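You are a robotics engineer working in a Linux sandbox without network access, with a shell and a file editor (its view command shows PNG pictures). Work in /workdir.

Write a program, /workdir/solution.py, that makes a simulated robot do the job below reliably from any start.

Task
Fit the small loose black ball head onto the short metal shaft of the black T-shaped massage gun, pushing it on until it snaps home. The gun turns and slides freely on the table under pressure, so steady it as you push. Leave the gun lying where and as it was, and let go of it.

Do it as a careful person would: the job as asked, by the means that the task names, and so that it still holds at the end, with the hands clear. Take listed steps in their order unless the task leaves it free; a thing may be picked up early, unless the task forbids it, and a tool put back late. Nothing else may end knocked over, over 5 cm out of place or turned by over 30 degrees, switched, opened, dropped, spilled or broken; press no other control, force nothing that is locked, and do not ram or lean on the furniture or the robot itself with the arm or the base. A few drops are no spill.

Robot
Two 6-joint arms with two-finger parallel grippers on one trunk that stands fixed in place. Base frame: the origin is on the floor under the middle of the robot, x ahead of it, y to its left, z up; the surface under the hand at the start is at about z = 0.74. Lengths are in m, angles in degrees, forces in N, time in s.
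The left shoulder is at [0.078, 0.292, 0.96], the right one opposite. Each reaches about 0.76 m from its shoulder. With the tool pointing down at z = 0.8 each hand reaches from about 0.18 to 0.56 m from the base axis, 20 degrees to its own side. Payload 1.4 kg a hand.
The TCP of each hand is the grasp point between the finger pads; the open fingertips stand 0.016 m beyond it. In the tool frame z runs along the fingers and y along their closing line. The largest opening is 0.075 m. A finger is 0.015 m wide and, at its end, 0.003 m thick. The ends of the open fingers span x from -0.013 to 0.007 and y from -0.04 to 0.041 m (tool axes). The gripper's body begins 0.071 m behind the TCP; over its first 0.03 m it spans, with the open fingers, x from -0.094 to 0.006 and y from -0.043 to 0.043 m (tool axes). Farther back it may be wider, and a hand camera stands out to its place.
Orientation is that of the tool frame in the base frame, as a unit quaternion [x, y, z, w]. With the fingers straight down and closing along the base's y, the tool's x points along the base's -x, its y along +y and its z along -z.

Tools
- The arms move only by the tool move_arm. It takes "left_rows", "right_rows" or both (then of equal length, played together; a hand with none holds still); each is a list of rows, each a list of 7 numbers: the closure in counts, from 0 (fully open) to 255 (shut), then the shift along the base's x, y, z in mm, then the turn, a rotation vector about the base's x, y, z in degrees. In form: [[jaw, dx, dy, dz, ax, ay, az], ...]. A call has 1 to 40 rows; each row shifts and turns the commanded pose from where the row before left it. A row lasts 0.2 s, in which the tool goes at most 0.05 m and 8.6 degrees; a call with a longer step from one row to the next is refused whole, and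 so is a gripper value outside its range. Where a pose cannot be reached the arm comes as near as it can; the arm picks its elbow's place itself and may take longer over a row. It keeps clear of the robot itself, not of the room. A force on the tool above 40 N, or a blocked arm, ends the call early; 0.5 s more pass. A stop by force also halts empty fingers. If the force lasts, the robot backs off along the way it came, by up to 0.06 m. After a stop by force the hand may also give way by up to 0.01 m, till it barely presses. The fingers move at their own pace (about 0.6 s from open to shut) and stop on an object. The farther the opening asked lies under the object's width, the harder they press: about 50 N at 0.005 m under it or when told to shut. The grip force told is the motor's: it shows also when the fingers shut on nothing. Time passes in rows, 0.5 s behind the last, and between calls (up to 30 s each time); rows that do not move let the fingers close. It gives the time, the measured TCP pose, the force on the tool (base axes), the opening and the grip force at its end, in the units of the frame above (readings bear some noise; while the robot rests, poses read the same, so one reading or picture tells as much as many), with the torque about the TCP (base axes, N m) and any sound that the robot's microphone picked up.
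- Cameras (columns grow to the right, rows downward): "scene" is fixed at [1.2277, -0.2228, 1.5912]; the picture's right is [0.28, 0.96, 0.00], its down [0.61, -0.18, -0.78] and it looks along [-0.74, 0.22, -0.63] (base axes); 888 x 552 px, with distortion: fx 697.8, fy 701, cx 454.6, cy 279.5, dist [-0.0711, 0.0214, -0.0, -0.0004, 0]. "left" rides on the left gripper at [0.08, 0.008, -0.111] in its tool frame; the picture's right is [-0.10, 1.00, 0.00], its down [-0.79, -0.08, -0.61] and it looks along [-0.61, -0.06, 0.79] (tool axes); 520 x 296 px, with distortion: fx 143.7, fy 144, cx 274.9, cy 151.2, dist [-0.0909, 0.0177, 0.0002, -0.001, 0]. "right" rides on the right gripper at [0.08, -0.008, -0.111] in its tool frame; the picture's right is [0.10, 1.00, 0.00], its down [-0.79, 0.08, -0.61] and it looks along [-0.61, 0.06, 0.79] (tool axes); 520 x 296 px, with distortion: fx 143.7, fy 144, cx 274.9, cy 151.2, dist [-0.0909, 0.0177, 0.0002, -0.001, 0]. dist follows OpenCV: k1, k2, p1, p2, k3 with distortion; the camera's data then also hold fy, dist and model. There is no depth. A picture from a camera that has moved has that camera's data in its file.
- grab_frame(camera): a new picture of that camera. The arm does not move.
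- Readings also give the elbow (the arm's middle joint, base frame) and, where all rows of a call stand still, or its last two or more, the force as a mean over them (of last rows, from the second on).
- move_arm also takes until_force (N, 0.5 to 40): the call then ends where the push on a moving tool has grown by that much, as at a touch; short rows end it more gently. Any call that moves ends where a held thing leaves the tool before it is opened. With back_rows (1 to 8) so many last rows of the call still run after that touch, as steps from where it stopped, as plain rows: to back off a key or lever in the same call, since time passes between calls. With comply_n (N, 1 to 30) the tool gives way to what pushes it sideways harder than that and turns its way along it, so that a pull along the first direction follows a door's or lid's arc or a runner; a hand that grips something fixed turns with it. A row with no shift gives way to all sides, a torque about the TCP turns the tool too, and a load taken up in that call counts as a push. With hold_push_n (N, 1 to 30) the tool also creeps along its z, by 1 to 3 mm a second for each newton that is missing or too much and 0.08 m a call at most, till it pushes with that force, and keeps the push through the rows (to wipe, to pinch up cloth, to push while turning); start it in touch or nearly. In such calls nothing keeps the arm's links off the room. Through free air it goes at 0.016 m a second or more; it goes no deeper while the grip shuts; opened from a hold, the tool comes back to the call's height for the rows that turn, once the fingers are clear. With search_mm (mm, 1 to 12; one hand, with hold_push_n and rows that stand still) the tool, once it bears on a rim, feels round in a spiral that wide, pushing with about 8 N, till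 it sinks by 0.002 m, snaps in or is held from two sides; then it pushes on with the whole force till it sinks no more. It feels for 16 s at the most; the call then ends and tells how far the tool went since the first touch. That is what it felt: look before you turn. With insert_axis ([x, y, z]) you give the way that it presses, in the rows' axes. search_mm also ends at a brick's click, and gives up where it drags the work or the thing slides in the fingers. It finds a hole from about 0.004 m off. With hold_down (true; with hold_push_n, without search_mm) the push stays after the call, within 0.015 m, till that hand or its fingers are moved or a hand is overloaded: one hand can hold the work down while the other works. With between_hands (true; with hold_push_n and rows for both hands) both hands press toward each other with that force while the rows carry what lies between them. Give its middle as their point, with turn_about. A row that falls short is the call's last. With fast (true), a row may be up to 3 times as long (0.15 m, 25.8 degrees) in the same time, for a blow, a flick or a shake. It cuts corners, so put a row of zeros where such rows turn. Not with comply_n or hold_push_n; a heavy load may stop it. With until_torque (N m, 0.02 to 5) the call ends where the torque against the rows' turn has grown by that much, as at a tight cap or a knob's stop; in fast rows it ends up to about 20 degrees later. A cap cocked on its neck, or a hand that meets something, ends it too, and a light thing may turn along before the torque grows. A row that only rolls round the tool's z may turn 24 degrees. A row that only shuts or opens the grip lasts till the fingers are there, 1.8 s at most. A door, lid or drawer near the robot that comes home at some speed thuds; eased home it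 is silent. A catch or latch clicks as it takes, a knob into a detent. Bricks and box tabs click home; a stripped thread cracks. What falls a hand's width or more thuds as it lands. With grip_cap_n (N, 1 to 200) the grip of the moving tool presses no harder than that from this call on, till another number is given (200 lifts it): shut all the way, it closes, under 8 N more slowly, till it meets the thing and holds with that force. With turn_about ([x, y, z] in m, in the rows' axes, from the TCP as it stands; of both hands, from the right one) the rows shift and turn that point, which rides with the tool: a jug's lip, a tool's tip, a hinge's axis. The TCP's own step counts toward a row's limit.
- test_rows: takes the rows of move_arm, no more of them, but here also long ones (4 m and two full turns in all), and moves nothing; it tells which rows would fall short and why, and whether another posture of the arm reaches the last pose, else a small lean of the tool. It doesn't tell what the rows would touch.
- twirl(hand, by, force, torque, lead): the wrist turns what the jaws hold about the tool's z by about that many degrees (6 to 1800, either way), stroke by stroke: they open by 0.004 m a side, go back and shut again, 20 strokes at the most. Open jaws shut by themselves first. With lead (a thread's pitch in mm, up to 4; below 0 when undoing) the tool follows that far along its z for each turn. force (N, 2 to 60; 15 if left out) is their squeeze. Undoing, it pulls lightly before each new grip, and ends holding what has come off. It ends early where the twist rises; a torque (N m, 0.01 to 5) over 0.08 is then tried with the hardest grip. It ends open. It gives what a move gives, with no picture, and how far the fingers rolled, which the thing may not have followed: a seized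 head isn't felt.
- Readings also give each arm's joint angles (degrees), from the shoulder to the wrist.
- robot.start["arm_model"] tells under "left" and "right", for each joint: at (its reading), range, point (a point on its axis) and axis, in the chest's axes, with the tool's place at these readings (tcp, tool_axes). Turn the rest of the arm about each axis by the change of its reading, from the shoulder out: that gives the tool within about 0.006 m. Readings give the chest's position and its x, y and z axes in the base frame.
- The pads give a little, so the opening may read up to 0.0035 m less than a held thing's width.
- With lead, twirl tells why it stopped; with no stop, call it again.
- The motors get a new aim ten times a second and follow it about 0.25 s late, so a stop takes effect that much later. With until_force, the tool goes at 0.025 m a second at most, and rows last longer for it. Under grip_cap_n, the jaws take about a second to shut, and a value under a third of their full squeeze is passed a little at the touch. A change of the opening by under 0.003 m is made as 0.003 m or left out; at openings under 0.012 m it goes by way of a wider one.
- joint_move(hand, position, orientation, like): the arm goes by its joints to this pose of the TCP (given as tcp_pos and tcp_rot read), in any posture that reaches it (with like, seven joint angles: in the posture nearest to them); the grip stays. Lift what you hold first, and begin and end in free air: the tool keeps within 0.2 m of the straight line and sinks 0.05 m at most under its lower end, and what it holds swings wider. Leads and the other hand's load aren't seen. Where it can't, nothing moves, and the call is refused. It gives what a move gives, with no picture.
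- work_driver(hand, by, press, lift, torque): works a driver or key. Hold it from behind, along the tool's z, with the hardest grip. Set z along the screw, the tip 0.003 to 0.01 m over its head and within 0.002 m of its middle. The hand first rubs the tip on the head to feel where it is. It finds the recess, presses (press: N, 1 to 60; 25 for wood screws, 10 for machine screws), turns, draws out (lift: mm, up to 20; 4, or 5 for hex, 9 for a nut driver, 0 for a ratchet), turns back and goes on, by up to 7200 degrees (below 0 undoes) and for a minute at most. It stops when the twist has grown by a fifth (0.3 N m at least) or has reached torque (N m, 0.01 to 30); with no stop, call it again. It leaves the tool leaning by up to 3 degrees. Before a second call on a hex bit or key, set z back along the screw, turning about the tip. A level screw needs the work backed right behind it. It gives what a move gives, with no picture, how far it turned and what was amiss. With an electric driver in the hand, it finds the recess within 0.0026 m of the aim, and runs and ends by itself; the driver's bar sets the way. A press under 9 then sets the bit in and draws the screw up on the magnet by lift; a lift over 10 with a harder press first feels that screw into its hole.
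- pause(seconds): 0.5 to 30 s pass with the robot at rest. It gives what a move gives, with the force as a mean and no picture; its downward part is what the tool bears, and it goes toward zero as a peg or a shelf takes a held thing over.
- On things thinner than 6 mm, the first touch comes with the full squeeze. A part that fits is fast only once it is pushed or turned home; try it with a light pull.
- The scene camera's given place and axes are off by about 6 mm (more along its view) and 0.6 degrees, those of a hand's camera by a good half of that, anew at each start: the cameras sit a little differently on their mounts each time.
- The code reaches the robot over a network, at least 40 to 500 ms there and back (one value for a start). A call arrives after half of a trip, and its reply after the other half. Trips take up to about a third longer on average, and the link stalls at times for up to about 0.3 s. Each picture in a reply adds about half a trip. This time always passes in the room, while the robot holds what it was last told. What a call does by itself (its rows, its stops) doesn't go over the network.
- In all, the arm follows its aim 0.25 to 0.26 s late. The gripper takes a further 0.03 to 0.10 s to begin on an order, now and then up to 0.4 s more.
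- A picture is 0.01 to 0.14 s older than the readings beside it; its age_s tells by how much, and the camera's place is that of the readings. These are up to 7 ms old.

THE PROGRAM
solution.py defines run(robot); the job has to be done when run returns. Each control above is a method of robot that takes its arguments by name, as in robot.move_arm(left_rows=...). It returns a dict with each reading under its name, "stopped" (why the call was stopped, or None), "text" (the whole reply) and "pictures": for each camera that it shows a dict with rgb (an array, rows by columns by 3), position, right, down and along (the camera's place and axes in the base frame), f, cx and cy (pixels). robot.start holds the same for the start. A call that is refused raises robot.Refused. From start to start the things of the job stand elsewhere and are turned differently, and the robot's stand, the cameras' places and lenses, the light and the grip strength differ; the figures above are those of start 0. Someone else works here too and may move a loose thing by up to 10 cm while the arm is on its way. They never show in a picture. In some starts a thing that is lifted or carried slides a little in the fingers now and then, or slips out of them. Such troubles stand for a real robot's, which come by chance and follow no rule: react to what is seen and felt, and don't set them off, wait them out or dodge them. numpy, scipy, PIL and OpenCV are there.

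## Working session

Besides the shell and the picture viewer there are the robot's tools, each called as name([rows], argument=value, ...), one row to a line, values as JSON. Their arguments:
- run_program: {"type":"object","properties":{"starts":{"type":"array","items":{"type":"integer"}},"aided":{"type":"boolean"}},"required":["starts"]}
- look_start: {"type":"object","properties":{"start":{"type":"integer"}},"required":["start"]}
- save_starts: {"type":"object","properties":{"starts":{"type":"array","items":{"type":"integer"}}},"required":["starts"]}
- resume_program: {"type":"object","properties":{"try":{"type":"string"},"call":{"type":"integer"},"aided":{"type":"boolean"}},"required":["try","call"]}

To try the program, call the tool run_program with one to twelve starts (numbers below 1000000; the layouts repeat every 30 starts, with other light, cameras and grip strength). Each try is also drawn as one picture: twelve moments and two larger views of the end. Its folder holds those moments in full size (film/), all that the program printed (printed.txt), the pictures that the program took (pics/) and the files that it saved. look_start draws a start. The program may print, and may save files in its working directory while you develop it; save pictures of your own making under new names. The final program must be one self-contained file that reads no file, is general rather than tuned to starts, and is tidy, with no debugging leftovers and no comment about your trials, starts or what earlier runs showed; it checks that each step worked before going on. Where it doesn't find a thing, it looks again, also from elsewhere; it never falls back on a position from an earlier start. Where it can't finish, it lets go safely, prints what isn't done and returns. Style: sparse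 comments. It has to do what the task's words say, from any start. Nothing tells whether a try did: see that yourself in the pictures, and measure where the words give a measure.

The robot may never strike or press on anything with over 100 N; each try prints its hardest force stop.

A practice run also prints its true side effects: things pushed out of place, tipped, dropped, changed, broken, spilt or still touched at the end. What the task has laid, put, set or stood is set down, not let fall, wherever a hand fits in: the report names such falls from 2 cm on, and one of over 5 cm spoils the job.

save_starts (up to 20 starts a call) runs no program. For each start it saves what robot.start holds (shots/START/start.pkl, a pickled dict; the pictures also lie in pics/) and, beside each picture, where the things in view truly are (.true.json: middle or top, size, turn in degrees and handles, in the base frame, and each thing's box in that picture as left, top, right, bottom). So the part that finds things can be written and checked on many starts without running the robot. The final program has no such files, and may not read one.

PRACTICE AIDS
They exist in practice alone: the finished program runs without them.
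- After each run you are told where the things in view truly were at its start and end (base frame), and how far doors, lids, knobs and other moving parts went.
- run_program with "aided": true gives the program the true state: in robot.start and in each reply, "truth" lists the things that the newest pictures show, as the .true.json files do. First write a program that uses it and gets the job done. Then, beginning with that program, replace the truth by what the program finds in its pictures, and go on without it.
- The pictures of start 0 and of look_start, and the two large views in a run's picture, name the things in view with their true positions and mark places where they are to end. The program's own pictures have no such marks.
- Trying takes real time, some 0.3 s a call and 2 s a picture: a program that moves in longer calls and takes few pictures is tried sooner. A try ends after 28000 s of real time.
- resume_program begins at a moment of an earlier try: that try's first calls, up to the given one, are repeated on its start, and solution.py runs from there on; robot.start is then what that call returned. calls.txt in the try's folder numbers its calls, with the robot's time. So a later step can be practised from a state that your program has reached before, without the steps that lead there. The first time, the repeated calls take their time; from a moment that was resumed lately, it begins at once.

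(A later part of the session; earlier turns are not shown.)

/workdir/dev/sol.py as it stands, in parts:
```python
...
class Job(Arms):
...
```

```bash
cd /workdir; cat dev/p1.py | sed -n 1,330p
```

```text
"""Fit the loose ball head onto the shaft of the massage gun.

One hand steadies the gun where it lies while the other picks the ball up, keeps it the same way up
and pushes it on. Lengths are in m, forces in N and angles in rad.
"""
from contextlib import suppress
from itertools import product

import cv2
import numpy as np
from scipy.ndimage import binary_opening, distance_transform_edt, map_coordinates
from scipy.spatial.distance import cdist
from scipy.spatial.transform import Rotation

HANDS = ("left", "right")
OTHER = {"left": "right", "right": "left"}
UP = np.array([0.0, 0.0, 1.0])
DEG = np.pi / 180
TABLE = 0.74
WORK_SPOT = np.array([0.43, 0.05])  # well within the reach of both hands

# Gun frame: origin in the middle of the barrel's front face, x along the shaft, z up.
# A cylinder is (one end, other end, radius).
BARREL = (np.array([-0.105, 0, 0]), np.zeros(3), 0.021)
HANDLE = (np.array([-0.06, 0, 0]), np.array([-0.06, -0.115, 0]), 0.018)
SHAFT = (np.zeros(3), np.array([0.013, 0, 0]), 0.004)
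GUN_MIDDLE = np.array([-0.056, -0.035, 0])
SEAT = np.array([0.028, 0, 0.0005])
BALL_RADIUS = 0.015
BALL_TOPPLED = 30 * DEG  # a nudge tips the upright ball about this far, and its looks don't tell


class Trouble(Exception):
    """A step did not work."""


def unit(v):
    return v / np.linalg.norm(v, axis=-1, keepdims=True)


def dot(a, b):
    return (a * b).sum(-1)


def size(v):
    return np.linalg.norm(v, axis=-1)


def rot(vector):
    return cv2.Rodrigues(np.asarray(vector, float))[0]


def rotvec(matrix):
    return Rotation.from_matrix(matrix).as_rotvec()


def turn(angle):
    return Rotation.from_rotvec(np.multiply.outer(angle, UP)).as_matrix()


def grid(*axes):
    return np.stack(np.meshgrid(*axes, indexing="ij"), -1).reshape(-1, len(axes)).astype(float)


# ---------------------------------------------------------------- arms

# Joints: swing, shoulder, elbow, wrist pitch, wrist yaw, roll.
ARM_BASE = {"left": np.array([0.06, 0.3, 0.96]), "right": np.array([0.06, -0.3, 0.96])}
SHOULDER_OFFSET, UPPER_ARM, FOREARM, WRIST_LINK = 0.02, 0.264, 0.2523, 0.074
FOREARM_KINK = 13.76 * DEG
WRIST_IN_TOOL = np.array([-0.044, 0, -0.1663])
JOINT_MIN = np.array([-140, -88, 12, -88, -78, -118]) * DEG
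JOINT_MAX = np.array([140, 118, 149, 88, 78, 118]) * DEG
STIFFNESS = np.array([80.0, 80, 80, 10, 10, 10])
HAND_WEIGHT_AT = np.array([-0.044, 0, -0.12])
WRIST_GIVE = np.array([0, 0, 0, 9.5, 9.5, 0]) * DEG  # for each metre of the weight's lever
BEAM_CORNER = np.array([0.16, 0.87])

# Tool frame; a finger's y counts outward from its pad.
FINGER_SPHERES = np.array([
    [-0.003, 0.002, 0.009, 0.007], [-0.004, 0.004, -0.004, 0.010], [-0.008, 0.009, -0.022, 0.014],
    [-0.010, 0.012, -0.040, 0.016], [-0.036, 0.010, -0.040, 0.014], [-0.012, 0.016, -0.062, 0.018],
    [-0.045, 0.016, -0.062, 0.018], [-0.078, 0.016, -0.062, 0.018]])
PALM_SPHERES = np.array([
    [-0.02, 0.022, -0.084, 0.026], [-0.02, -0.022, -0.084, 0.026], [-0.07, 0.022, -0.084, 0.026],
    [-0.07, -0.022, -0.084, 0.026], [-0.044, 0, -0.12, 0.034], [-0.044, 0, -0.166, 0.04],
    [0.01, 0, -0.114, 0.013], [0.04, 0, -0.116, 0.013], [0.062, 0, -0.118, 0.016], [0.087, 0, -0.12, 0.024]])
FINGER_CORNERS = np.array([
    [0.006, 0, 0.016], [0.006, 0.003, 0.016], [-0.005, 0, 0.016], [-0.005, 0.003, 0.016],
    [0.006, 0, -0.07], [0.006, 0.036, -0.06], [-0.075, 0, -0.065], [-0.075, 0.02, -0.065]])
FINGER_INNER_EDGE = np.array([[-0.001, 0, 0.0156], [-0.0056, 0, 0.0136], [-0.0085, 0, 0.0107], [-0.018, 0, -0.0006]])
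FINGER_OUTER_EDGE = np.array([[0.005, 0.0044, 0.0075], [0.005, 0.0077, -0.0079], [0.005, 0.0155, -0.0267]])
FINGER_PARTS = 2 * len(FINGER_SPHERES)


def inverse(hand, position, axes):
    """Joint angles for tool poses, NaN where out of reach."""
    wrist = position + axes @ WRIST_IN_TOOL - ARM_BASE[hand]
    swing = np.arctan2(wrist[..., 1], wrist[..., 0])
    ahead = np.stack([np.cos(swing), np.sin(swing), 0 * swing], -1)
    across = np.cross(UP, ahead)
    x, z = axes[..., 0], axes[..., 2]
    slope = np.arctan2(z[..., 2], dot(z, ahead))
    slope = np.where(slope > np.pi / 2, slope - 2 * np.pi, slope)
    x0 = np.cross(across, np.cos(slope)[..., None] * ahead + np.sin(slope)[..., None] * UP)
    out = dot(wrist, ahead) - SHOULDER_OFFSET - WRIST_LINK * np.cos(slope)
    high = wrist[..., 2] - WRIST_LINK * np.sin(slope)
    cosine = (out ** 2 + high ** 2 - UPPER_ARM ** 2 - FOREARM ** 2) / (2 * UPPER_ARM * FOREARM)
    bend = np.arccos(np.where(abs(cosine) <= 1, cosine, np.nan))
    rise = np.arctan2(high, out) + np.arctan2(FOREARM * np.sin(bend), UPPER_ARM + FOREARM * np.cos(bend))
    return np.stack([swing, np.pi / 2 - rise, bend, rise - bend - FOREARM_KINK - slope,
                     np.arcsin(np.clip(dot(z, across), -1, 1)), np.arctan2(dot(x, np.cross(z, x0)), dot(x, x0))], -1)


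def chain(hand, joints):
    """Tool position and axes, and a point on each joint's axis with its direction."""
    swing, shoulder, bend, pitch, yaw, roll = np.moveaxis(joints[..., None], -2, 0)
    ahead = np.cos(swing) * [1, 0, 0] + np.sin(swing) * [0, 1, 0]
    across = np.cross(UP, ahead)
    points = [ARM_BASE[hand] + 0 * ahead, ARM_BASE[hand] + SHOULDER_OFFSET * ahead]
    slope = np.pi / 2
    for length, angle in ((UPPER_ARM, shoulder), (FOREARM, bend), (WRIST_LINK, pitch + FOREARM_KINK)):
        slope = slope - angle
        link = np.cos(slope) * ahead + np.sin(slope) * UP
        points.append(points[-1] + length * link)
    z = np.cos(yaw) * link + np.sin(yaw) * across
    x0 = np.cross(across, link)
    x = np.cos(roll) * x0 + np.sin(roll) * np.cross(z, x0)
    axes = np.stack([x, np.cross(z, x), z], -1)
    directions = np.stack([UP + 0 * z, across, across, across, -x0, z], -2)
    return points[-1] - axes @ WRIST_IN_TOOL, axes, np.stack(points + points[-1:], -2), directions


def forward(hand, joints):
    return chain(hand, joints)[:2]


def jacobian(hand, joints):
    """The tool's shift and turn for a turn of each joint."""
    position, _, points, directions = chain(hand, joints)
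    return np.c_[np.cross(directions, position - points), directions].T


def droop(hand, joints):
    """How far the hand's weight bends the wrist's joints beyond their readings."""
    position, axes, points, directions = chain(hand, joints)
    return WRIST_GIVE * np.cross(position + axes @ HAND_WEIGHT_AT - points, directions)[:, 2]


def joint_margin(joints):
    return np.nan_to_num(np.minimum(joints - JOINT_MIN, JOINT_MAX - joints).min(-1), nan=-1.0)


def finger(points, side, gap):
    return (points[:, :3] + [0, gap / 2, 0]) * [1, side, 1]


def arm_spheres(hand, joints, gap):
    """Centres and radii of spheres that cover an arm, the fingers first."""
    position, axes, points, directions = chain(hand, joints)
    local = np.vstack([finger(FINGER_SPHERES, 1, gap), finger(FINGER_SPHERES, -1, gap), PALM_SPHERES[:, :3]])
    shoulder, elbow, pitch, wrist = (points[..., i, :] for i in (1, 2, 3, 4))
    motor = directions[..., 4, :]
    links = [wrist + 0.065 * motor, pitch, (pitch + wrist) / 2 + 0.03 * motor]
    links += [elbow + (pitch - elbow) * k + 0.02 * UP for k in (0, 0.25, 0.5, 0.75)]
    links += [shoulder + (elbow - shoulder) * k for k in (0.3, 0.55, 0.8)]
    centres = np.concatenate([position[..., None, :] + local @ np.swapaxes(axes, -1, -2), np.stack(links, -2)], -2)
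    return centres, np.r_[np.tile(FINGER_SPHERES[:, 3], 2), PALM_SPHERES[:, 3], 0.042, 0.048, 0.04, [0.052] * 7]


# ---------------------------------------------------------------- outlines

def cylinder_distance(points, cylinder):
    a, b, radius = cylinder
    length, axis = size(b - a), unit(b - a)
    along = (points - a) @ axis
    beside = size(points - a - along[..., None] * axis) - radius
    beyond = abs(along - length / 2) - length / 2
    return np.minimum(np.maximum(beside, beyond), 0) + np.hypot(np.maximum(beside, 0), np.maximum(beyond, 0))


def gun_distance(points, gun):
    local = (points - gun[0]) @ gun[1]
    return np.minimum(cylinder_distance(local, BARREL), cylinder_distance(local, HANDLE))


def sight_meets(eye, points, cylinder):
    a, b, radius = cylinder
    length, axis = size(b - a), unit(b - a)
    ray, origin = points - eye, eye - a
    flat_ray, flat_origin = ray - np.outer(ray @ axis, axis), origin - (origin @ axis) * axis
    square, half = dot(flat_ray, flat_ray), flat_ray @ flat_origin
    root = np.sqrt(np.maximum(half ** 2 - square * (flat_origin @ flat_origin - radius ** 2), 0))
    ends = np.sort(np.outer([-origin @ axis, length - origin @ axis], 1 / (ray @ axis + 1e-12)), 0)
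    return np.maximum((-half - root) / square, ends[0]) < np.minimum((-half + root) / square, ends[1])


def circle(axis, count):
    u = unit(np.cross(axis, [0.3, 0.5, 0.8]))
    angle = np.arange(count) * 2 * np.pi / count
    return np.outer(np.cos(angle), u) + np.outer(np.sin(angle), np.cross(axis, u))


def gun_outline(eye):
    """Points of the gun's silhouette as seen from eye, and their outward normals."""
    points, normals = [], []
    for a, b, radius in (BARREL, HANDLE):
        axis = unit(b - a)
        toward = eye - a - ((eye - a) @ axis) * axis
        sine = min(radius / size(toward), 1)
        for side in (1, -1):
            normal = sine * unit(toward) + side * np.sqrt(1 - sine ** 2) * np.cross(axis, unit(toward))
            points.append(a + np.outer(np.linspace(0.03, 0.97, 32), b - a) + radius * normal)
            normals.append(np.tile(normal, (32, 1)))
        ring = circle(axis, 44)
        for end in (a, b):
            points.append(end + radius * ring)
            normal = unit(np.cross(np.cross(axis, ring), points[-1] - eye))
            normals.append(normal * np.sign(dot(normal, points[-1] - (a + b) / 2))[:, None])
    points, normals = np.vstack(points), np.vstack(normals)
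    hidden = np.any([sight_meets(eye, points + step * normals, part) for step in (0.0002, 0.003)
                     for part in (BARREL, HANDLE, SHAFT[:2] + (0.005,))], 0)
    return points[~hidden], normals[~hidden]


def ball_outline(eye):
    sine = BALL_RADIUS / size(eye)
    normals = sine * unit(eye) + np.sqrt(1 - sine ** 2) * circle(unit(eye), 48)
    return BALL_RADIUS * normals, normals


def finger_outline(eye, gap):
    points, normals = [], []
    for side in (1, -1):
        for edge, outward in ((FINGER_INNER_EDGE, -side), (FINGER_OUTER_EDGE, side)):
            corners = finger(edge, side, gap)
            for a, b in zip(corners, corners[1:]):
                count = int(size(b - a) / 0.002)
                points.append(a + np.outer((np.arange(count) + 0.5) / count, b - a))
                normal = unit(np.cross(b - a, points[-1] - eye))
                normals.append(normal * np.sign(normal[:, 1:2]) * outward)
    return np.vstack(points), np.vstack(normals)


BLOB = np.vstack([np.sin(a) * UP + np.cos(a) * circle(UP, 12) for a in np.linspace(-1.4, 1.4, 7)])


# ---------------------------------------------------------------- seeing

def disc(radius):
    return cv2.getStructuringElement(cv2.MORPH_ELLIPSE, (2 * radius + 1, 2 * radius + 1))


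class View:
    """A picture with its lens."""

    def __init__(self, picture):
        self.rgb = np.asarray(picture["rgb"])
        self.grey = self.rgb.astype(np.float32).mean(2) + 8
        self.tone = np.log(cv2.GaussianBlur(self.grey, (0, 0), 0.7))
        self.position = np.array(picture["position"], float)
        self.axes = Rotation.from_matrix(np.array([picture[k] for k in ("right", "down", "along")]).T).as_matrix()
        self.focal = np.array([picture["f"], picture.get("fy", picture["f"])])
        self.centre = np.array([picture["cx"], picture["cy"]])
        self.distortion = np.array(picture.get("dist", np.zeros(5)), float)

    def project(self, points, eye, axes):
        local = (points - eye) @ axes
        depth = np.maximum(local[..., 2], 0.004)
        x, y = local[..., 0] / depth, local[..., 1] / depth
        k1, k2, p1, p2, k3 = self.distortion
        r2 = np.minimum(x * x + y * y, 8)
        radial = 1 + r2 * (k1 + r2 * (k2 + r2 * k3))
        return np.stack([x * radial + 2 * p1 * x * y + p2 * (r2 + 2 * x * x),
                         y * radial + 2 * p2 * x * y + p1 * (r2 + 2 * y * y)], -1) * self.focal + self.centre

    def sample(self, image, pixels):
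        index = np.clip(np.rint(pixels), 0, np.array(image.shape[::-1]) - 1).astype(int)
        return image[index[..., 1], index[..., 0]]

    def edges(self, pixels, normals, reach):
        """How far along each normal a dark thing gives way to the bright table, and whether it clearly does."""
        steps = np.arange(-reach.max() - 2.5, reach.max() + 2.6, 0.25)
        line = pixels[:, None] + normals[:, None] * steps[:, None]
        profile = map_coordinates(self.grey, [line[..., 1], line[..., 0]], order=1, mode="nearest")
        slope = (profile[:, 14:-6] - profile[:, 6:-14]) / np.sqrt(profile[:, 14:-6])
        peak = (slope * (abs(steps[10:-10]) <= reach[:, None])).argmax(1)
        window = np.take_along_axis(profile, peak[:, None] + np.arange(21), 1)
        dark, bright = window[:, :3].mean(1), window[:, -3:].mean(1)
        share = np.clip((window - dark[:, None]) / np.maximum(bright - dark, 1)[:, None], -0.2, 1.2)
        offset = steps[peak + 10] + 0.25 * (10.5 - share.sum(1))
        steep = share[:, 15] - share[:, 5] > 0.55
        return offset, (bright > 1.5 * dark) & steep & (abs(offset) < reach)


GUN, BALL = slice(0, 6), slice(6, 9)
POSE_ERROR = {"scene": slice(9, 15), "left": slice(15, 21), "right": slice(21, 27)}
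MOUNT_ERROR = {"left": slice(27, 30), "right": slice(30, 33)}
EDGE_BIAS = {"scene": 33, "left": 34, "right": 35}
JOINT_ERROR = {"left": slice(36, 42), "right": slice(42, 48)}
JOINT_SPREAD = np.array([0.8, 0.35, 0.35, 2, 2, 2]) * DEG
HAND_SPREAD = np.r_[[0.003] * 3, [1 * DEG] * 3]  # beyond what the joints' fixed errors explain
LOOSE = {"gun": (GUN, np.array([0.05, 0.05, 0.0004, 0.005, 0.003, 0.4])),
         "ball": (BALL, np.array([0.05, 0.05, 0.0002]))}
SURE = {"gun": 0.6, "ball": 0.8}  # the share of its outline that must fit for a thing to be taken as found
NEARBY = grid(*[np.arange(-0.015, 0.0151, 0.003)] * 2, np.arange(-0.012, 0.0121, 0.004))


def on_table(thing, state):
    """A loose thing's part of the state, with the thing lying on the table."""
    if thing == "gun":
        return [*state[:2], TABLE + 0.0203, 0.02, 0, state[5]]
    return [*state[BALL][:2], TABLE + BALL_RADIUS]


class Tracker:
    """Kalman filter over the gun, the ball and the errors of arms and cameras, fed by outline edges.

    The gun is its middle with roll, pitch and yaw. The ball is in the frame of its bearer (a hand or the gun), if any.
    """

    def __init__(self, start):
        self.state = np.r_[WORK_SPOT, np.zeros(4), WORK_SPOT, np.zeros(40)]
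        self.cov = np.diag(np.r_[LOOSE["gun"][1], LOOSE["ball"][1], [0.008] * 3, [0.6 * DEG] * 3,
                                 HAND_SPREAD, HAND_SPREAD, [0.003] * 6, [0.3] * 3, JOINT_SPREAD, JOINT_SPREAD] ** 2)
        self.known, self.gripped, self.bearer = set(), set(), None
        self.read, self.gap, self.force, self.mount, self.levers, self.droop = ({} for _ in range(6))
        self.follow(start)
        for hand in HANDS:
            view, (position, axes) = View(start["pictures"][hand]), self.read[hand]
```

```bash
cd /workdir; cat dev/p1.py | sed -n 330,690p
```

```text
            view, (position, axes) = View(start["pictures"][hand]), self.read[hand]
            self.mount[hand] = (view.position - position) @ axes, axes.T @ view.axes

    @property
    def carrier(self):
        return self.bearer if self.bearer in HANDS else None

    def frame(self, thing, state=None):
        """Position and axes of the gun, the ball or a hand's tool."""
        state = self.state if state is None else state
        if thing == "gun":
            axes = rot(state[5] * UP) @ rot([state[3], state[4], 0])
            return state[:3] - axes @ GUN_MIDDLE, axes
        if thing == "ball":
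            position, axes = self.frame(self.bearer, state) if self.bearer else (np.zeros(3), np.eye(3))
            return position + axes @ state[BALL], np.eye(3)
        position, axes = self.read[thing]
        error = self.pose_error(thing, state)
        return position + error[:3], rot(error[3:]) @ axes

    def pose_error(self, hand, state):
        return state[POSE_ERROR[hand]] + self.levers[hand] @ (state[JOINT_ERROR[hand]] + self.droop[hand])

    def ball_on_gun(self):
        origin, axes = self.frame("gun")
        return (self.frame("ball")[0] - origin) @ axes

    def as_read(self, hand, position, axes):
        error = self.pose_error(hand, self.state)
        return position - error[:3], rot(-error[3:]) @ axes

    def joints(self, hand):
        return inverse(hand, *self.read[hand])

    def follow(self, reply):
        for hand in HANDS:
            self.gap[hand], self.force[hand] = reply[hand + "_finger_gap"], np.array(reply[hand + "_wrist_force"])
            axes = Rotation.from_quat(reply[hand + "_tcp_rot"]).as_matrix()
            self.moved_to(hand, np.array(reply[hand + "_tcp_pos"]), axes)

    def moved_to(self, hand, position, axes):
        before = self.read.get(hand, (position, axes))
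        motion = np.r_[position - before[0], rotvec(axes @ before[1].T)]
        shift, angle = size(motion[:3]), size(motion[3:])
        if hand == self.carrier and size(self.ball_on_gun() - SEAT) < 0.005:
            # Once the shaft holds the ball, the joints flex and the hand makes only a part of the motion read.
            self.cov[POSE_ERROR[hand], POSE_ERROR[hand]] += np.outer(motion, motion) * 0.4 / max(1, shift / 0.01) ** 2
        play = np.clip(0.4 * shift, 0.0001, 0.0006)
        drift = np.repeat([size([play, 0.02 * shift, 0.008 * angle]), size([4 * play, 0.1 * shift, 0.04 * angle])], 3)
        drift = np.minimum(drift, 0.95 * HAND_SPREAD)
        keep = np.ones(len(self.state))
        keep[POSE_ERROR[hand]] = np.sqrt(1 - (drift / HAND_SPREAD) ** 2)
        self.state, self.cov = self.state * keep, self.cov * np.outer(keep, keep)
        self.loosen(POSE_ERROR[hand], drift)
        self.read[hand] = position, axes
        self.levers[hand], self.droop[hand] = jacobian(hand, self.joints(hand)), droop(hand, self.joints(hand))

    def loosen(self, part, spread):
        self.cov[part, part] += np.diag(np.square(spread))

    def unsettle(self, much):
        """Allow for the hands and what they grip to have given way."""
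        for hand in HANDS:
            self.loosen(POSE_ERROR[hand], much * np.repeat([0.0007, 0.003], 3))
        if "gun" in self.gripped:
            self.loosen(GUN, much * np.array([0.0007, 0.0007, 0.0003, 0.004, 0.007, 0.007]))
        if "ball" in self.gripped:
            self.loosen(BALL, much * np.array([0.0005, 0.0001, 0.0005]))

    def reset(self, part, value, spread):
        self.state[part] = value
        self.cov[part, :] = self.cov[:, part] = 0
        self.loosen(part, spread)

    def take_ball(self, hand):
        def in_tool(state):
            position, axes = self.frame(hand, state)
            return np.r_[state[GUN], (self.frame("ball", state)[0] - position) @ axes, state[BALL.stop:]]
        slope = derivative(in_tool, self.state)
        self.state, self.cov, self.bearer = in_tool(self.state), slope @ self.cov @ slope.T, hand
        self.loosen(BALL, [0.0007] * 3)
        self.reset(slice(7, 8), 0, [0.0003])
        self.gripped.add("ball")

    def seat_ball(self, play):
        self.bearer = "gun"
        self.reset(BALL, SEAT, [play] * 3)

    def lose_ball(self):
        self.reset(BALL, self.frame("ball")[0], LOOSE["ball"][1])
        self.bearer = None
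        self.gripped.discard("ball")
        self.known.discard("ball")

    def settle_gun(self, play):
        """Take the gun to lie flat on the table, having shifted by about `play`."""
        self.loosen(GUN, play * np.array([1, 1, 0, 0, 0, 10]))
        self.reset(slice(2, 5), on_table("gun", self.state)[2:5], play * np.array([0.3, 4, 4]))

    def carry_gun(self, hand, before):
        """Let the gun follow the hand that has slid it, whose frame was `before`."""
        position, axes = self.frame(hand)
        self.state[:2] = (position + axes @ before[1].T @ (self.state[:3] - before[0]))[:2]
        self.state[5] += rotvec(axes @ before[1].T)[2]
        self.settle_gun(0.004)

    def touch_table(self, hand):
        """Take in that the table bears a hand up; False if the fingertips are too high for that."""
        tips = np.vstack([finger(FINGER_INNER_EDGE, side, self.gap[hand]) for side in (1, -1)])

        def height(state):
            return self.placed(hand, tips, state)[:, 2].min(keepdims=True) - TABLE
        if height(self.state) > 0.012:
            return False
        self.loosen(POSE_ERROR[hand], 0.6 * HAND_SPREAD)
        slope = derivative(height, self.state)
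        gain = self.cov @ slope.T / (slope @ self.cov @ slope.T + 0.001 ** 2)
        self.state, self.cov = self.state - gain @ height(self.state), self.cov - gain @ slope @ self.cov
        return True

    def eye(self, camera, view, state):
        if camera == "scene":
            error = state[POSE_ERROR[camera]]
            return view.position + error[:3], rot(error[3:]) @ view.axes
        position, axes = self.frame(camera, state)
        return position + axes @ (self.mount[camera][0] + state[MOUNT_ERROR[camera]]), axes @ self.mount[camera][1]

    def outline(self, thing, eye, state):
        origin, axes = self.frame(thing, state)
        eye = (eye - origin) @ axes
        if thing in HANDS:
            return finger_outline(eye, self.gap[thing])
        return gun_outline(eye) if thing == "gun" else ball_outline(eye)

    def placed(self, thing, points, state):
        origin, axes = self.frame(thing, state)
        return origin + points @ axes.T

    def cover(self, camera, view, state):
        """The pixels that each known thing and each arm takes up."""
        bodies = {"ball": [self.placed("ball", BALL_RADIUS * BLOB, state)], "gun": [
            self.placed("gun", np.vstack([end + r * circle(unit(b - a), 24) for end in (a, (a + b) / 2, b)]), state)
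            for a, b, r in (BARREL, HANDLE, SHAFT)]}
        eye, axes = self.eye(camera, view, state)
        for hand in HANDS:
            centres, radii = arm_spheres(hand, self.joints(hand), self.gap[hand])
            centres = self.placed(hand, (centres - self.read[hand][0]) @ self.read[hand][1], state)
            bodies[hand] = [self.placed(hand, finger(FINGER_CORNERS, side, self.gap[hand]), state) for side in (1, -1)]
            bodies[hand] += [centre + radius * BLOB for centre, radius in list(zip(centres, radii))[FINGER_PARTS:]
                             if (centre - eye) @ axes[:, 2] > 0.6 * radius]
        masks = {thing: np.zeros(view.grey.shape, np.uint8) for thing in bodies}
        for thing, clouds in bodies.items():
            for cloud in clouds:
                cloud = cloud[(cloud - eye) @ axes[:, 2] > 0.004]
                if len(cloud):
                    pixels = np.rint(view.project(cloud, eye, axes)).astype(np.int32)
                    cv2.fillConvexPoly(masks[thing], cv2.convexHull(pixels), 1)
        return masks

    @staticmethod
    def open_to_view(masks, but=None):
        free = ~np.any([mask for thing, mask in masks.items() if thing != but], 0)
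        free[:3] = free[-3:] = free[:, :3] = free[:, -3:] = False
        return free

    def match(self, camera, view, thing, state, free, shifts, depth):
        """For each shift of a thing, how well its dark-on-bright outline fits (1 at best) and how much of it shows."""
        eye, axes = self.eye(camera, view, state)
        points, normals = self.outline(thing, eye, state)
        skip = 1
        if thing in LOOSE:
            skip, depth = 3, np.clip(3.2 * size(self.frame(thing, state)[0] - eye) / view.focal[0], depth, 0.009)
        rims = [self.placed(thing, (points + k * normals)[::skip], state) for k in (-depth, depth)]
        inner, outer = (view.project(rim + shifts[:, None], eye, axes) for rim in rims)
        shown = view.sample(free, inner) & view.sample(free, outer)
        contrast = np.clip((view.sample(view.tone, outer) - view.sample(view.tone, inner)) / 0.3 - 1, -1, 1)
        return (contrast * shown).sum(1) / np.maximum(shown.sum(1), 1), shown.mean(1)

    def search(self, camera, view, thing, state, free, shifts, turns, depth, least):
        """The state with a thing shifted and turned to where at least a share `least` of it fits best, and that fit."""
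        best, found = 0, (None, 0)
        frame = self.frame(self.bearer, state)[1] if thing == "ball" and self.bearer else np.eye(3)
        for angle in turns if thing == "gun" else [0]:
            trial = state.copy()
            trial[5] += angle
            fit, shown = self.match(camera, view, thing, trial, free, shifts, depth)
            fair = (fit > (0.3 if thing in self.gripped else 0.55)) & (shown > least)
            score = np.where(fair, fit * np.sqrt(shown), 0)
            score -= 0.08 * size(shifts) / size(shifts).max() + 0.02 * abs(angle) / max(turns)
            if score.max() > best:
                best, found = score.max(), (trial, fit[score.argmax()])
                trial[LOOSE[thing][0]][:3] += shifts[score.argmax()] @ frame
        return found

    def find(self, camera, view, thing, state, free):
        """The state with a thing put about where the picture shows it, or None."""
        near = NEARBY, np.array([0, -4, 4]) * DEG, 0.004, 0.12
        known, part = thing in self.known, LOOSE[thing][0]
        found, fit = self.search(camera, view, thing, state, free, *near) if known else (None, 0)
        if fit > 0.85 or thing in self.gripped:
            return found
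        lying = state.copy()
        lying[part] = on_table(thing, state)
        step, span, swing = (0.008 if thing == "gun" else 0.004), (0.14 if known else 0.3), (40 if known else 180)
        shifts = grid(np.arange(-span, span, step), 1.2 * np.arange(-span, span, step), [0])
        turns = np.arange(-swing, swing + 1, 10) * DEG
        rough, better = self.search(camera, view, thing, lying, free, shifts, turns, step + 0.001, 0.45)
        if better < max(fit + 0.1, 0.6):
            return found
        refined, _ = self.search(camera, view, thing, rough, free, *near)
        return rough if refined is None else refined

    def calibrate(self, hand, picture):
        """Find how a hand's camera sits from the open fingers in its picture."""
        view, state = View(picture), self.state.copy()
        shifts = grid(*[np.arange(-0.009, 0.0091, 0.001)] * 3)
        free = self.open_to_view(self.cover(hand, view, state), hand)
        fit, _ = self.match(hand, view, hand, state, free, shifts @ self.frame(hand)[1].T, 0.002)
        state[MOUNT_ERROR[hand]] -= shifts[(fit - 10 * size(shifts)).argmax()]
        self.state, self.cov = self.fit(hand, view, [hand], state, 3)[:2]

    def fit(self, camera, view, things, state, reach):
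        """Refine a state against the edges.

        Also gives its covariance, its clash with the belief, and the shares of each outline that fit and that show.
        """
        prior = np.linalg.inv(self.cov)
        for stage, reach in enumerate(np.geomspace(reach, 1.5, 5 + int(reach / 7))):
            if stage in (0, 2, 4):
                masks = self.cover(camera, view, state)
                free = {thing: self.open_to_view(masks, thing) for thing in things}
            eye = self.eye(camera, view, state)
            outlines = {thing: self.outline(thing, eye[0], state) for thing in things}

            def pixels(state, out=0.0):
                points = [self.placed(thing, rim + out * outward, state) for thing, (rim, outward) in outlines.items()]
                return view.project(np.vstack(points), *self.eye(camera, view, state))
            at = pixels(state)
            millimetre = pixels(state, 0.001) - at + 1e-9
            normals, blur = unit(millimetre), np.hypot(0.45, 0.2 * size(millimetre))
            at = at + state[EDGE_BIAS[camera]] * normals
            owner = np.concatenate([[thing] * len(outlines[thing][0]) for thing in things])
            offset, clear = view.edges(at, normals, np.where(owner == "gun", reach, min(reach, 6)))
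            shown = np.zeros(len(at), bool)
            for thing in things:
                shown |= (owner == thing) & np.all([view.sample(free[thing], at + k * normals) for k in (-2, 1, 4)], 0)
            slope = derivative(lambda state: dot(pixels(state), normals) + state[EDGE_BIAS[camera]], state)
            step = np.zeros(len(state))
            for scale in np.geomspace(reach, max(reach / 4, 0.4), 4):
                weight = (clear & shown) / (1 + ((offset - slope @ step) / (2 * blur * scale)) ** 2) ** 2 / blur ** 2
                information = prior + slope.T @ (slope * weight[:, None])
                step = np.linalg.solve(information, slope.T @ (weight * offset) - prior @ (state - self.state))
            state = state + step
        good = clear & shown & (abs(offset - slope @ step) < 1.8 * blur)
        found = {thing: (good[owner == thing].mean(), shown[owner == thing].mean()) for thing in things}
        return state, np.linalg.inv(information), (state - self.state) @ prior @ (state - self.state), found

    def see(self, camera, picture):
        """Take in a picture; tells for the gun and the ball whether each is "seen", "missing" or "hidden"."""
        view = View(picture)
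        if camera in HANDS:
            axes = view.axes @ self.mount[camera][1].T
            self.moved_to(camera, view.position - axes @ self.mount[camera][0], axes)
        self.loosen(GUN, [0.0001] * 3 + [0.001] * 3)
        self.loosen(BALL, [0.0006, 0.0001, 0.0006] if camera == self.carrier else [0.0001] * 3)
        guess, things, report = self.state.copy(), [], {}
        for thing in LOOSE:
            free = self.open_to_view(self.cover(camera, view, guess), thing)
            fit, shown = self.match(camera, view, thing, guess, free, np.zeros((1, 3)), 0.004)
            report[thing] = "missing" if shown[0] > 0.3 and fit[0] < 0 else "hidden"
            found = self.find(camera, view, thing, guess, free)
            if found is not None:
                guess = found
                things.append(thing)
        fingers = [camera] if camera in HANDS and self.gap[camera] > 0.07 else []
        belief = self.state, self.cov
        anew, doubt = [thing for thing in things if thing not in self.known], False
        while things:
            self.state, self.cov = belief[0].copy(), belief[1].copy()
            if doubt:
                self.unsettle(4)
            for thing in anew:
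                self.reset(LOOSE[thing][0], on_table(thing, guess), LOOSE[thing][1])
            fits = [self.fit(camera, view, things + fingers, guess, 6)]
            if "gun" in things and fits[0][3]["gun"][0] < 0.85 * fits[0][3]["gun"][1]:
                fits.append(self.fit(camera, view, things + fingers, guess, 18))
            merits = [sum(good for good, _ in found.values()) - 0.003 * clash for _, _, clash, found in fits]
            state, cov, clash, found = fits[np.argmax(merits)]
            movable = [thing for thing in things if thing not in self.gripped and thing not in anew]
            poor = [thing for thing in things
                    if found[thing][0] < max(0.08, (SURE[thing] if thing in anew else 0.45) * found[thing][1])]
            glimpsed = [thing for thing in things if found[thing][0] < 0.25 and clash > 10]
            if clash > 35 and movable and not glimpsed:
                anew.append(max(movable, key=lambda thing: size((guess - belief[0])[LOOSE[thing][0]][:2])))
            elif glimpsed or poor:
                dropped = (glimpsed + poor)[0]
                things.remove(dropped)
                guess[LOOSE[dropped][0]] = belief[0][LOOSE[dropped][0]]
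                anew = [thing for thing in things if thing not in self.known]
            elif clash > 20 and not doubt:
                guess, doubt = state, True
            else:
                belief = state, cov
                break
        self.state, self.cov = belief
        self.known.update(things)
        return {thing: "seen" if thing in things else report[thing] for thing in LOOSE}


def derivative(function, state):
    base = function(state)
    return np.stack([(function(state + step) - base) / 1e-6 for step in 1e-6 * np.eye(len(state))], -1)


class Clutter:
    """Whatever else may stand on the table: all space through which no picture has shown something plain and bright."""

    CORNER, CELL, SHAPE = np.array([0.1, -0.55, TABLE + 0.008]), 0.01, (75, 115, 36)

    def __init__(self, tracker):
        self.tracker = tracker
        self.cells = self.CORNER + self.CELL * grid(*map(np.arange, self.SHAPE))
        self.solid = self.cells[:, 0] > 0.32
        self.distances = None

    @staticmethod
    def plain(view, masks):
        """The wide, smooth, bright and colourless stretches of a picture."""
        calm = cv2.medianBlur(view.rgb, 7)
        grey = calm.mean(2) + 8
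        plain = (grey > 0.4 * np.percentile(grey, 75)) & (np.ptp(calm, axis=2) < 0.3 * grey)
        plain &= cv2.dilate(grey, disc(2)) < 1.13 * cv2.erode(grey, disc(2))
        loose = cv2.dilate(masks["gun"] | masks["ball"], disc(5)) > 0
        plain = (plain | loose) & ~(masks["left"] | masks["right"]).astype(bool)
        wide = cv2.morphologyEx(plain.astype(np.uint8), cv2.MORPH_OPEN, disc(len(grey) // 30))
        patches = cv2.connectedComponents(wide)[1]
        return (patches > 0) & (np.bincount(patches.ravel())[patches] > 0.025 * patches.size) & ~loose

    def carve(self, camera, picture):
        tracker, view = self.tracker, View(picture)
        eye, axes = tracker.eye(camera, view, tracker.state)
        plain = np.pad(self.plain(view, tracker.cover(camera, view, tracker.state))[1:-1, 1:-1], 1)
        ahead = (self.cells - eye) @ axes[:, 2] >= 0.05
        self.solid &= ~(ahead & view.sample(plain, view.project(self.cells, eye, axes)))
        if "gun" in tracker.known:
            self.solid &= gun_distance(self.cells, tracker.frame("gun")) > 0.03
        if "ball" in tracker.known:
            self.solid &= size(self.cells - tracker.frame("ball")[0]) > 0.045
        solid = self.solid.reshape(self.SHAPE)
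        tops = np.cumsum(solid - 0.5, 2).argmax(2)
        standing = (np.arange(self.SHAPE[2]) <= tops[..., None]) & solid[..., :1]
        self.distances = self.CELL * distance_transform_edt(~binary_opening(standing, np.ones((2, 2, 1))))

    def distance(self, points):
        index = np.rint((points - self.CORNER) / self.CELL).astype(int)
        inside = np.clip(index, 0, np.array(self.SHAPE) - 1)
        return np.hypot(self.distances[tuple(np.moveaxis(inside, -1, 0))], self.CELL * size(index - inside))
```

View /workdir/runs/054_start128/film.png

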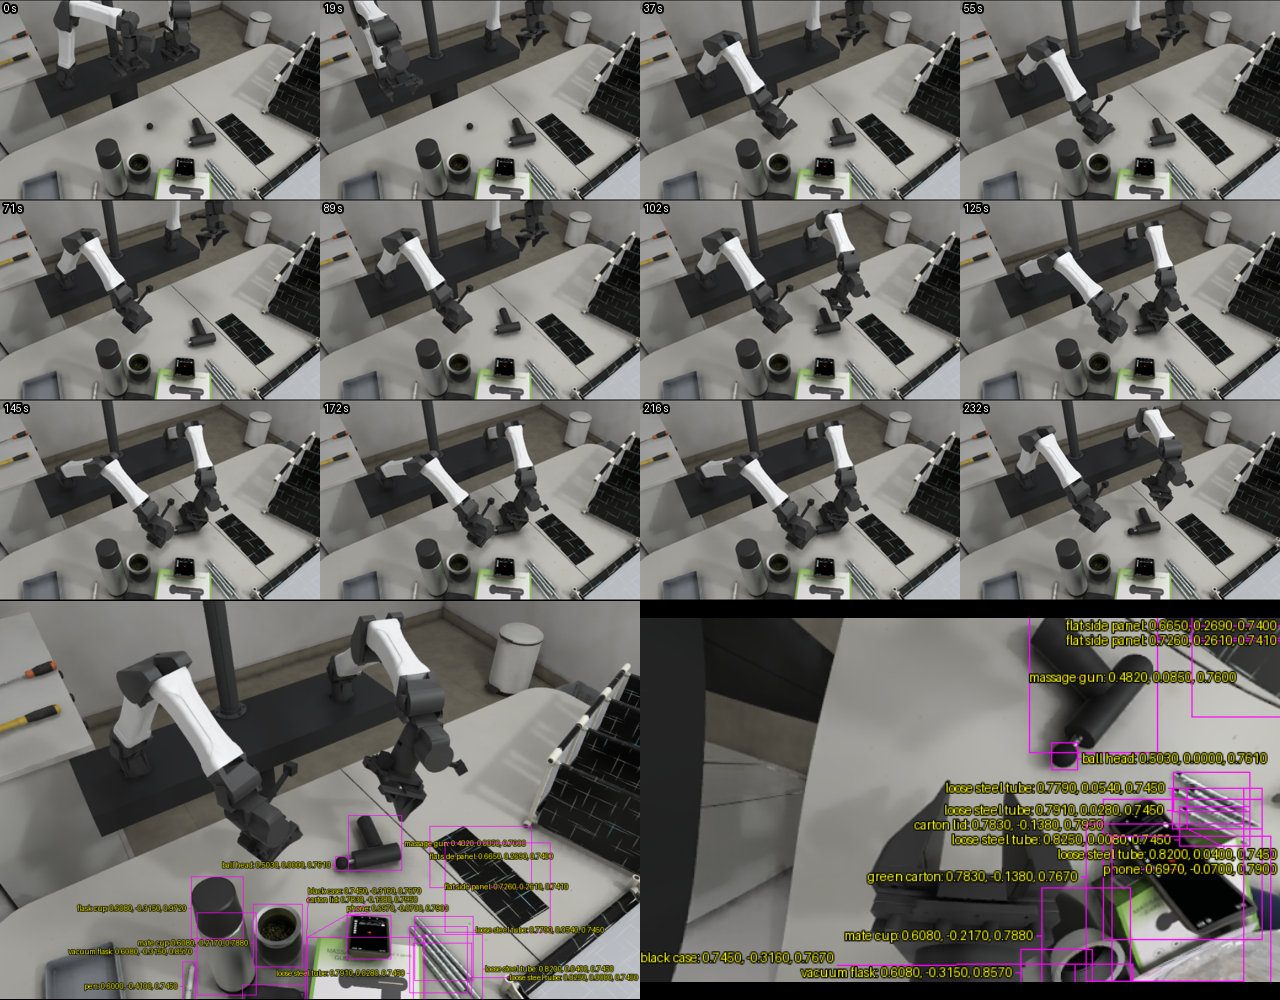

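```bash
cd /workdir; cat dev/replay.py; cat dev/shim.py; head -c 1500 runs/054_start130/calls.txt; ls runs/054_start130/pics | head
```

```text
"""replay.py [-v] RUNGLOB... : feed recorded events to the tracker in p1.py"""
import sys,pickle,glob,time,os,numpy as np
os.environ['OMP_NUM_THREADS']='1'
exec(open(os.environ.get('P1','/workdir/dev/p1.py')).read())
np.set_printoptions(precision=1,suppress=True,linewidth=250,sign=' ')
_fit=Tracker.fit
def fit(s,*a):
    r=_fit(s,*a); s.fits=getattr(s,'fits',[])+[r]; return r
Tracker.fit=fit
V='-v' in sys.argv; N=[int(a[2:]) for a in sys.argv if a.startswith('-n')]
for d in [d for p in sys.argv[1:] if p[0]!='-' for d in sorted(glob.glob(f'/workdir/runs/{p}'))]:
    st,EV=pickle.load(open(d+'/events.pkl','rb')); k=Tracker(st); E=[]; t0=time.time(); miss=0; ns=0; Q=[]
    for name,a,T,n,g in EV:
        if N and n>N[0]: break
        if name=='follow' and n==0: continue
        if name in('see','follow'): k.gripped=set(g)
        k.fits=[]; r=getattr(k,name)(*a); k.last=([f[2:] for f in k.fits if f[0] is k.state]+[(0,{})])[0]
        if name=='see' and 'gun' in k.last[1]: Q.append((k.last[1]['gun'][0]/k.last[1]['gun'][1],k.last[0]))
        if name=='see' and 'massage gun' in T and 'ball head' in T:
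            gn,b=T['massage gun'],T['ball head']; G=turn(gn['yaw']*DEG); t=np.array(gn['centre'])+G@[.046,.047,.001]
            true=(np.array(b['centre'])-t)@G*1000; e=k.ball_on_gun()*1000-true; f=k.frame('gun'); ns+=1
            miss+=sum(v=='missing' for v in r.values())
            if k.carrier==a[0] and size(true-[28,0,0])<30 and 'gun' in g: E.append(e)
            if V: print(f"{n:3d} {a[0][:5]:5s} {r['gun'][0]}{r['ball'][0]} c{k.last[0]:.0f}",' '.join(f'{t[0]}{v[0]*100:.0f}/{v[1]*100:.0f}' for t,v in k.last[1].items()),f'true{true} err{e} dg{(f[0]-t)*1000}{np.degrees(rotvec(f[1]@G.T))[2]:.1f}')
    E=np.array(E).reshape(-1,3)
    print(os.path.basename(d),f'n{len(E)} missing{miss}',*(['mean',E.mean(0),'max',abs(E).max(0)] if len(E) else []),f'{(time.time()-t0)/ns:.2f}s gun{len(Q)}/{ns} share{np.mean(Q,0)[0]:.2f} clash{np.mean(Q,0)[1]:.1f}')
import sys,pickle,time,traceback,os,copy,numpy as np
import sol
from sol import *
np.set_printoptions(precision=1,suppress=True,linewidth=250,sign=' ')
LOG=open('log.txt','w',buffering=1); EV=[]; GUNS=[]; S={'n':0,'clock':0,'truth':{},'depth':0}
def log(*a): print(*a,file=LOG)
def desc(R):
    hd=(np.degrees(np.arctan2(-R[0,1],R[1,1]))+180)%360
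    return f'{hd:.0f}/{np.degrees(np.arcsin(-R[2,0])):.0f}/{np.degrees(np.arcsin(R[2,1])):.0f}'
def truth_of(T):
    g,b=T.get('massage gun'),T.get('ball head')
    if not g or not b: return None
    G=turn(g['yaw']*DEG); t=np.array(g['centre'])+G@[.046,.047,.001]
    return t,G,np.array(b['centre']),b['tilt'],g['tilt']
def line(k,T):
    t=truth_of(T); o=f'est{k.ball_on_gun()*1000}'
    if t:
        f=k.frame('gun'); o+=f' true{(t[2]-t[0])@t[1]*1000} tilt{t[3]}/{t[4]} dg{(f[0]-t[0])*1000}{np.degrees(rotvec(f[1]@t[1].T))[2]:.1f} db{(k.frame("ball")[0]-t[2])*1000}'
    return o
class Proxy:
    Refused=Exception
    def __init__(s,r): s.r=r; s.start=r.start; s.Refused=r.Refused; s.note(r.start)
    def note(s,r):
        for t in r.get('truth') or []: S['truth'][t['name']]=t
        S['clock']=r.get('clock',S['clock'])
    def __getattr__(s,n):
        def f(**k):
            r=getattr(s.r,n)(**k); S['n']+=1; s.note(r)
            if n=='grab_frame' and r.get('heard'): log('      grab !!',r['heard'])
            t=S['truth'].get('massage gun')
            if t and n!='grab_frame': GUNS.append((S['n'],*t['centre'][:2],t['yaw'],t['foot_top_z'][1]))
            if n!='grab_frame':
                ex={a:v for a,v in r.items() if not a.startswith(('left_tcp','right_tcp','chest')) and not a.endswith(('_force','mean force','_torque','_gap','joint angles','_elbow',"tool's z of")) and a not in('text','clock','truth','pictures') and 'stops so far' not in a and v}
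                hs=[h for h in HANDS if h+'_rows' in k or k.get('hand')==h]; t=truth_of(S['truth'])
                log(f"  {S['n']:3d} {S['clock']:5.1f} {n[:4]}",*[f"{h[0]}{len(k.get(h+'_rows',[]))} p{np.array(r[h+'_tcp_pos'])*1000} F{np.array(r.get(h+'_mean force',r[h+'_wrist_force']))} g{r[h+'_finger_gap']*1000:.1f}" for h in hs],f'true{(t[2]-t[0])@t[1]*1000} t{t[3]}' if t else '',('!!',ex) if ex else '')
            return r
        return f
def record(name):
    f=getattr(Tracker,name)
    def g(s,*a):
        top=S['depth']==0; S['depth']+=1
        try: r=f(s,*a)
        finally: S['depth']-=1
        if top:
            if name=='follow': a=({k:v for k,v in a[0].items() if k not in('pictures','text')},)
            EV.append((name,a,dict(S['truth']),S['n'],set(s.gripped)))
            if name=='touch_table': log('   !! touch',a[0],r)
            if name=='see':
                l=([f[2:] for f in S.pop('fits',[]) if f[0] is s.state]+[(0,{})])[0]; log(f"L {S['n']:3d} {a[0][:5]:5s} {r['gun'][0]}{r['ball'][0]} c{l[0]:.0f}",' '.join(f'{t[0]}{v[0]*100:.0f}/{v[1]*100:.0f}' for t,v in l[1].items()),line(s,S['truth']))
        return r
    setattr(Tracker,name,g)
for n in('follow','see','calibrate','take_ball','seat_ball','lose_ball','settle_gun','loosen','reset','carry_gun','touch_table','unsettle'): record(n)
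_fit=Tracker.fit
def fit(s,*a):
    r=_fit(s,*a); S.setdefault('fits',[]).append(r); return r
Tracker.fit=fit
def announce(name):
    f=getattr(Job,name)
    def g(s,*a,**k):
        log('#',name,*[np.round(np.array(x)*1000,1) if isinstance(x,(list,np.ndarray)) and np.ndim(x)==1 and not isinstance(x[0],str) else x for x in a if not callable(x) and not isinstance(x,(dict,tuple)) and not (isinstance(x,list) and isinstance(x[0],tuple)) and np.ndim(x)<2])
        try: return f(s,*a,**k)
        except Trouble as e: log('## trouble in',name,e); raise
    setattr(Job,name,g)
for n in 'survey suppose_toppled regrip_ball seek_shaft fetch_ball take_both fit_ball release_ball release_gun leave_gun bring_ball press locate close_in put_ball_back back_off slide_gun give_up step_aside clear_hands'.split():
    if hasattr(Job,n): announce(n)
_plan=Planner.plan
def plan(s,*a,**k):
    t0=time.time(); p=_plan(s,*a,**k)
    if np.isinf(p['cost']): log('#  no plan'); return p
    log(f"# plan {p['cost']:.2f} carrier {p['carrier']} hold {p['hold'][0][:2]*1000} {desc(p['hold'][1])} fit {desc(p['fit'])} pick {desc(p['pick'])} {'slide'+str(np.r_[(p['place'][0]+p['place'][1]@GUN_MIDDLE-s.tracker.state[:3])[:2]*1000,rotvec(p['place'][1]@s.tracker.frame('gun')[1].T)[2]/DEG].round().astype(int)) if p['place'] else ''} {time.time()-t0:.1f}s"); return p
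Planner.plan=plan
def run(robot):
    try: sol.run(Proxy(robot))
    except Exception: traceback.print_exc(file=LOG); print(traceback.format_exc()[-400:])
    finally:
        b=S['truth'].get('ball head'); log('GUNS',GUNS); b and log('BALLZ',b['foot_top_z'])
        log('END',S['n'],S['clock'],truth_of(S['truth']) and ((lambda t:((t[2]-t[0])@t[1]*1000,t[3]))(truth_of(S['truth']))))
        pickle.dump((robot.start,EV),open('events.pkl','wb'))
1 11.6 s move_arm
2 14.6 s move_arm
3 14.8 s grab_frame
4 15.8 s grab_frame
5 16.7 s grab_frame
6 18.3 s grab_frame
7 19.4 s grab_frame
8 26.4 s move_arm
9 26.6 s grab_frame
10 29.3 s move_arm
11 30.9 s move_arm
12 31.1 s grab_frame
13 33.4 s move_arm
14 33.7 s grab_frame
15 35.5 s move_arm
16 37.1 s move_arm
17 38.6 s move_arm
18 38.9 s grab_frame
19 40.4 s move_arm
20 42.0 s move_arm
21 43.6 s move_arm
22 45.1 s move_arm
23 46.6 s move_arm
24 46.9 s grab_frame
25 49.0 s move_arm
26 50.6 s move_arm
27 52.1 s move_arm
28 53.7 s move_arm
29 55.4 s move_arm
30 56.9 s move_arm
31 58.4 s move_arm
32 60.0 s move_arm
33 60.2 s grab_frame
34 62.2 s move_arm
35 63.8 s move_arm
36 64.1 s grab_frame
37 65.8 s move_arm
38 67.5 s move_arm
39 67.8 s grab_frame
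40 68.5 s grab_frame
41 77.4 s move_arm
42 82.5 s move_arm
43 82.7 s grab_frame
44 84.4 s move_arm
45 84.7 s grab_frame
46 91.2 s move_arm
47 91.5 s grab_frame
48 93.9 s move_arm
49 94.1 s grab_frame
50 96.6 s move_arm
51 98.4 s move_arm
52 98.7 s grab_frame
53 100.3 s move_arm
54 102.3 s move_arm
55 102.5 s grab_frame
56 104.5 s move_arm
57 104.8 s grab_frame
58 109.3 s move_arm
59 109.5 s grab_frame
60 110.3 s grab_frame
61 111.5 s move_arm
62 115.3 s move_arm
63 115.6 s grab_frame
64 116.1 s grab_frame
65 117.9 s move_arm
66 118.2 s grab_frame
67 118.7 s grab_frame
68 120.4 s move_arm
69 120.7 s grab_frame
70 121.2 s grab_frame
71 124.1 s move_arm
72 125.8 s move_arm
73 127.2 s move_arm
74 127.5 s grab_frame
75 128.3 s grab_frame000_left.json
000_left.png
000_right.json
000_right.png
000_scene.json
000_scene.png
004_left.json
004_left.png
005_right.json
005_right.png
```

```bash
cd /workdir; cat > dev/xs.py <<'E'
# shim that stops at the first trouble and pickles the job
import shim, sol, pickle
from shim import *
class Stop(BaseException): pass
_b=Job.back_off
def b(s):
    r=s.robot; s.robot=None; pickle.dump(s,open('job.pkl','wb')); s.robot=r
    raise Stop()
Job.back_off=b
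def run(robot):
    try: shim.run(robot)
    except Stop: print('stopped at first trouble')
E
printf "import sys; sys.path.insert(0,'/workdir/dev')\nfrom xs import run\n" > solution.py; cat dev/p1.py dev/p2.py dev/p3.py > dev/sol.py
```

```text
(no output)
```

run_program(starts=[130], aided=true)

```text
start 130: the program ran to its end; ended at 156 s after 120 calls; force stops 0; side effects: none; picture: runs/063_start130/film.png
truly, at the start (base frame, m): massage gun middle [0.412, 0.183, 0.76], turned 13.0 degrees; ball head middle [0.37, -0.06, 0.755], turned -90.0 degrees; flat side panel middle [0.615, 0.269, 0.74], its own corners [[0.509, 0.327, 0.74], [0.507, 0.215, 0.74], [0.722, 0.211, 0.74], [0.724, 0.323, 0.74]], 100% lying open; mate cup middle [0.558, -0.217, 0.788], turned -90.0 degrees; inner tier steel tube middle [0.567, 0.552, 0.951], turned -164.0 degrees; panel sleeve middle [0.566, 0.556, 0.951], turned -164.0 degrees; inner tier side panel middle [0.566, 0.556, 0.85], its own corners [[0.55, 0.61, 0.758], [0.582, 0.502, 0.758], [0.582, 0.502, 0.942], [0.55, 0.61, 0.942]], 5% lying open; flask cup middle [0.558, -0.315, 0.972], turned -70.0 degrees; phone middle [0.647, -0.07, 0.79], turned -130.0 degrees; vacuum flask middle [0.558, -0.315, 0.857], turned -70.0 degrees; flat side panel middle [0.676, 0.261, 0.741], its own corners [[0.572, 0.323, 0.741], [0.565, 0.212, 0.741], [0.78, 0.198, 0.74], [0.787, 0.31, 0.74]], 100% lying open; panel sleeve middle [0.566, 0.556, 0.748], turned -164.0 degrees
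truly, at the end (base frame, m): massage gun middle [0.414, 0.182, 0.76], turned 13.0 degrees; ball head middle [0.476, 0.244, 0.761], turned -127.0 degrees; inner tier side panel middle [0.566, 0.556, 0.85], its own corners [[0.55, 0.61, 0.758], [0.582, 0.502, 0.758], [0.582, 0.502, 0.942], [0.55, 0.61, 0.942]], 5% lying open; inner tier steel tube middle [0.567, 0.552, 0.748], turned -164.0 degrees; panel sleeve middle [0.566, 0.556, 0.748], turned -164.0 degrees; flat side panel middle [0.615, 0.269, 0.74], its own corners [[0.509, 0.327, 0.74], [0.507, 0.215, 0.74], [0.722, 0.211, 0.74], [0.724, 0.323, 0.74]], 100% lying open; panel sleeve middle [0.566, 0.556, 0.951], turned -164.0 degrees; flat side panel middle [0.676, 0.261, 0.741], its own corners [[0.572, 0.323, 0.741], [0.565, 0.212, 0.741], [0.78, 0.198, 0.74], [0.787, 0.31, 0.74]], 100% lying open; middle tier steel tube middle [0.519, 0.717, 0.748], turned -164.0 degrees; middle tier side panel middle [0.518, 0.721, 0.85], its own corners [[0.502, 0.775, 0.758], [0.534, 0.667, 0.758], [0.534, 0.667, 0.942], [0.502, 0.775, 0.942]], 6% lying open; panel sleeve middle [0.518, 0.721, 0.748], turned -164.0 degrees; phone middle [0.647, -0.07, 0.79], turned -130.0 degrees
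truly, parts that move: carton lid turns from 0 (shut) to 170 (open) degrees: -0 at the start, -0 to -0 on the way, -0 at the end
```

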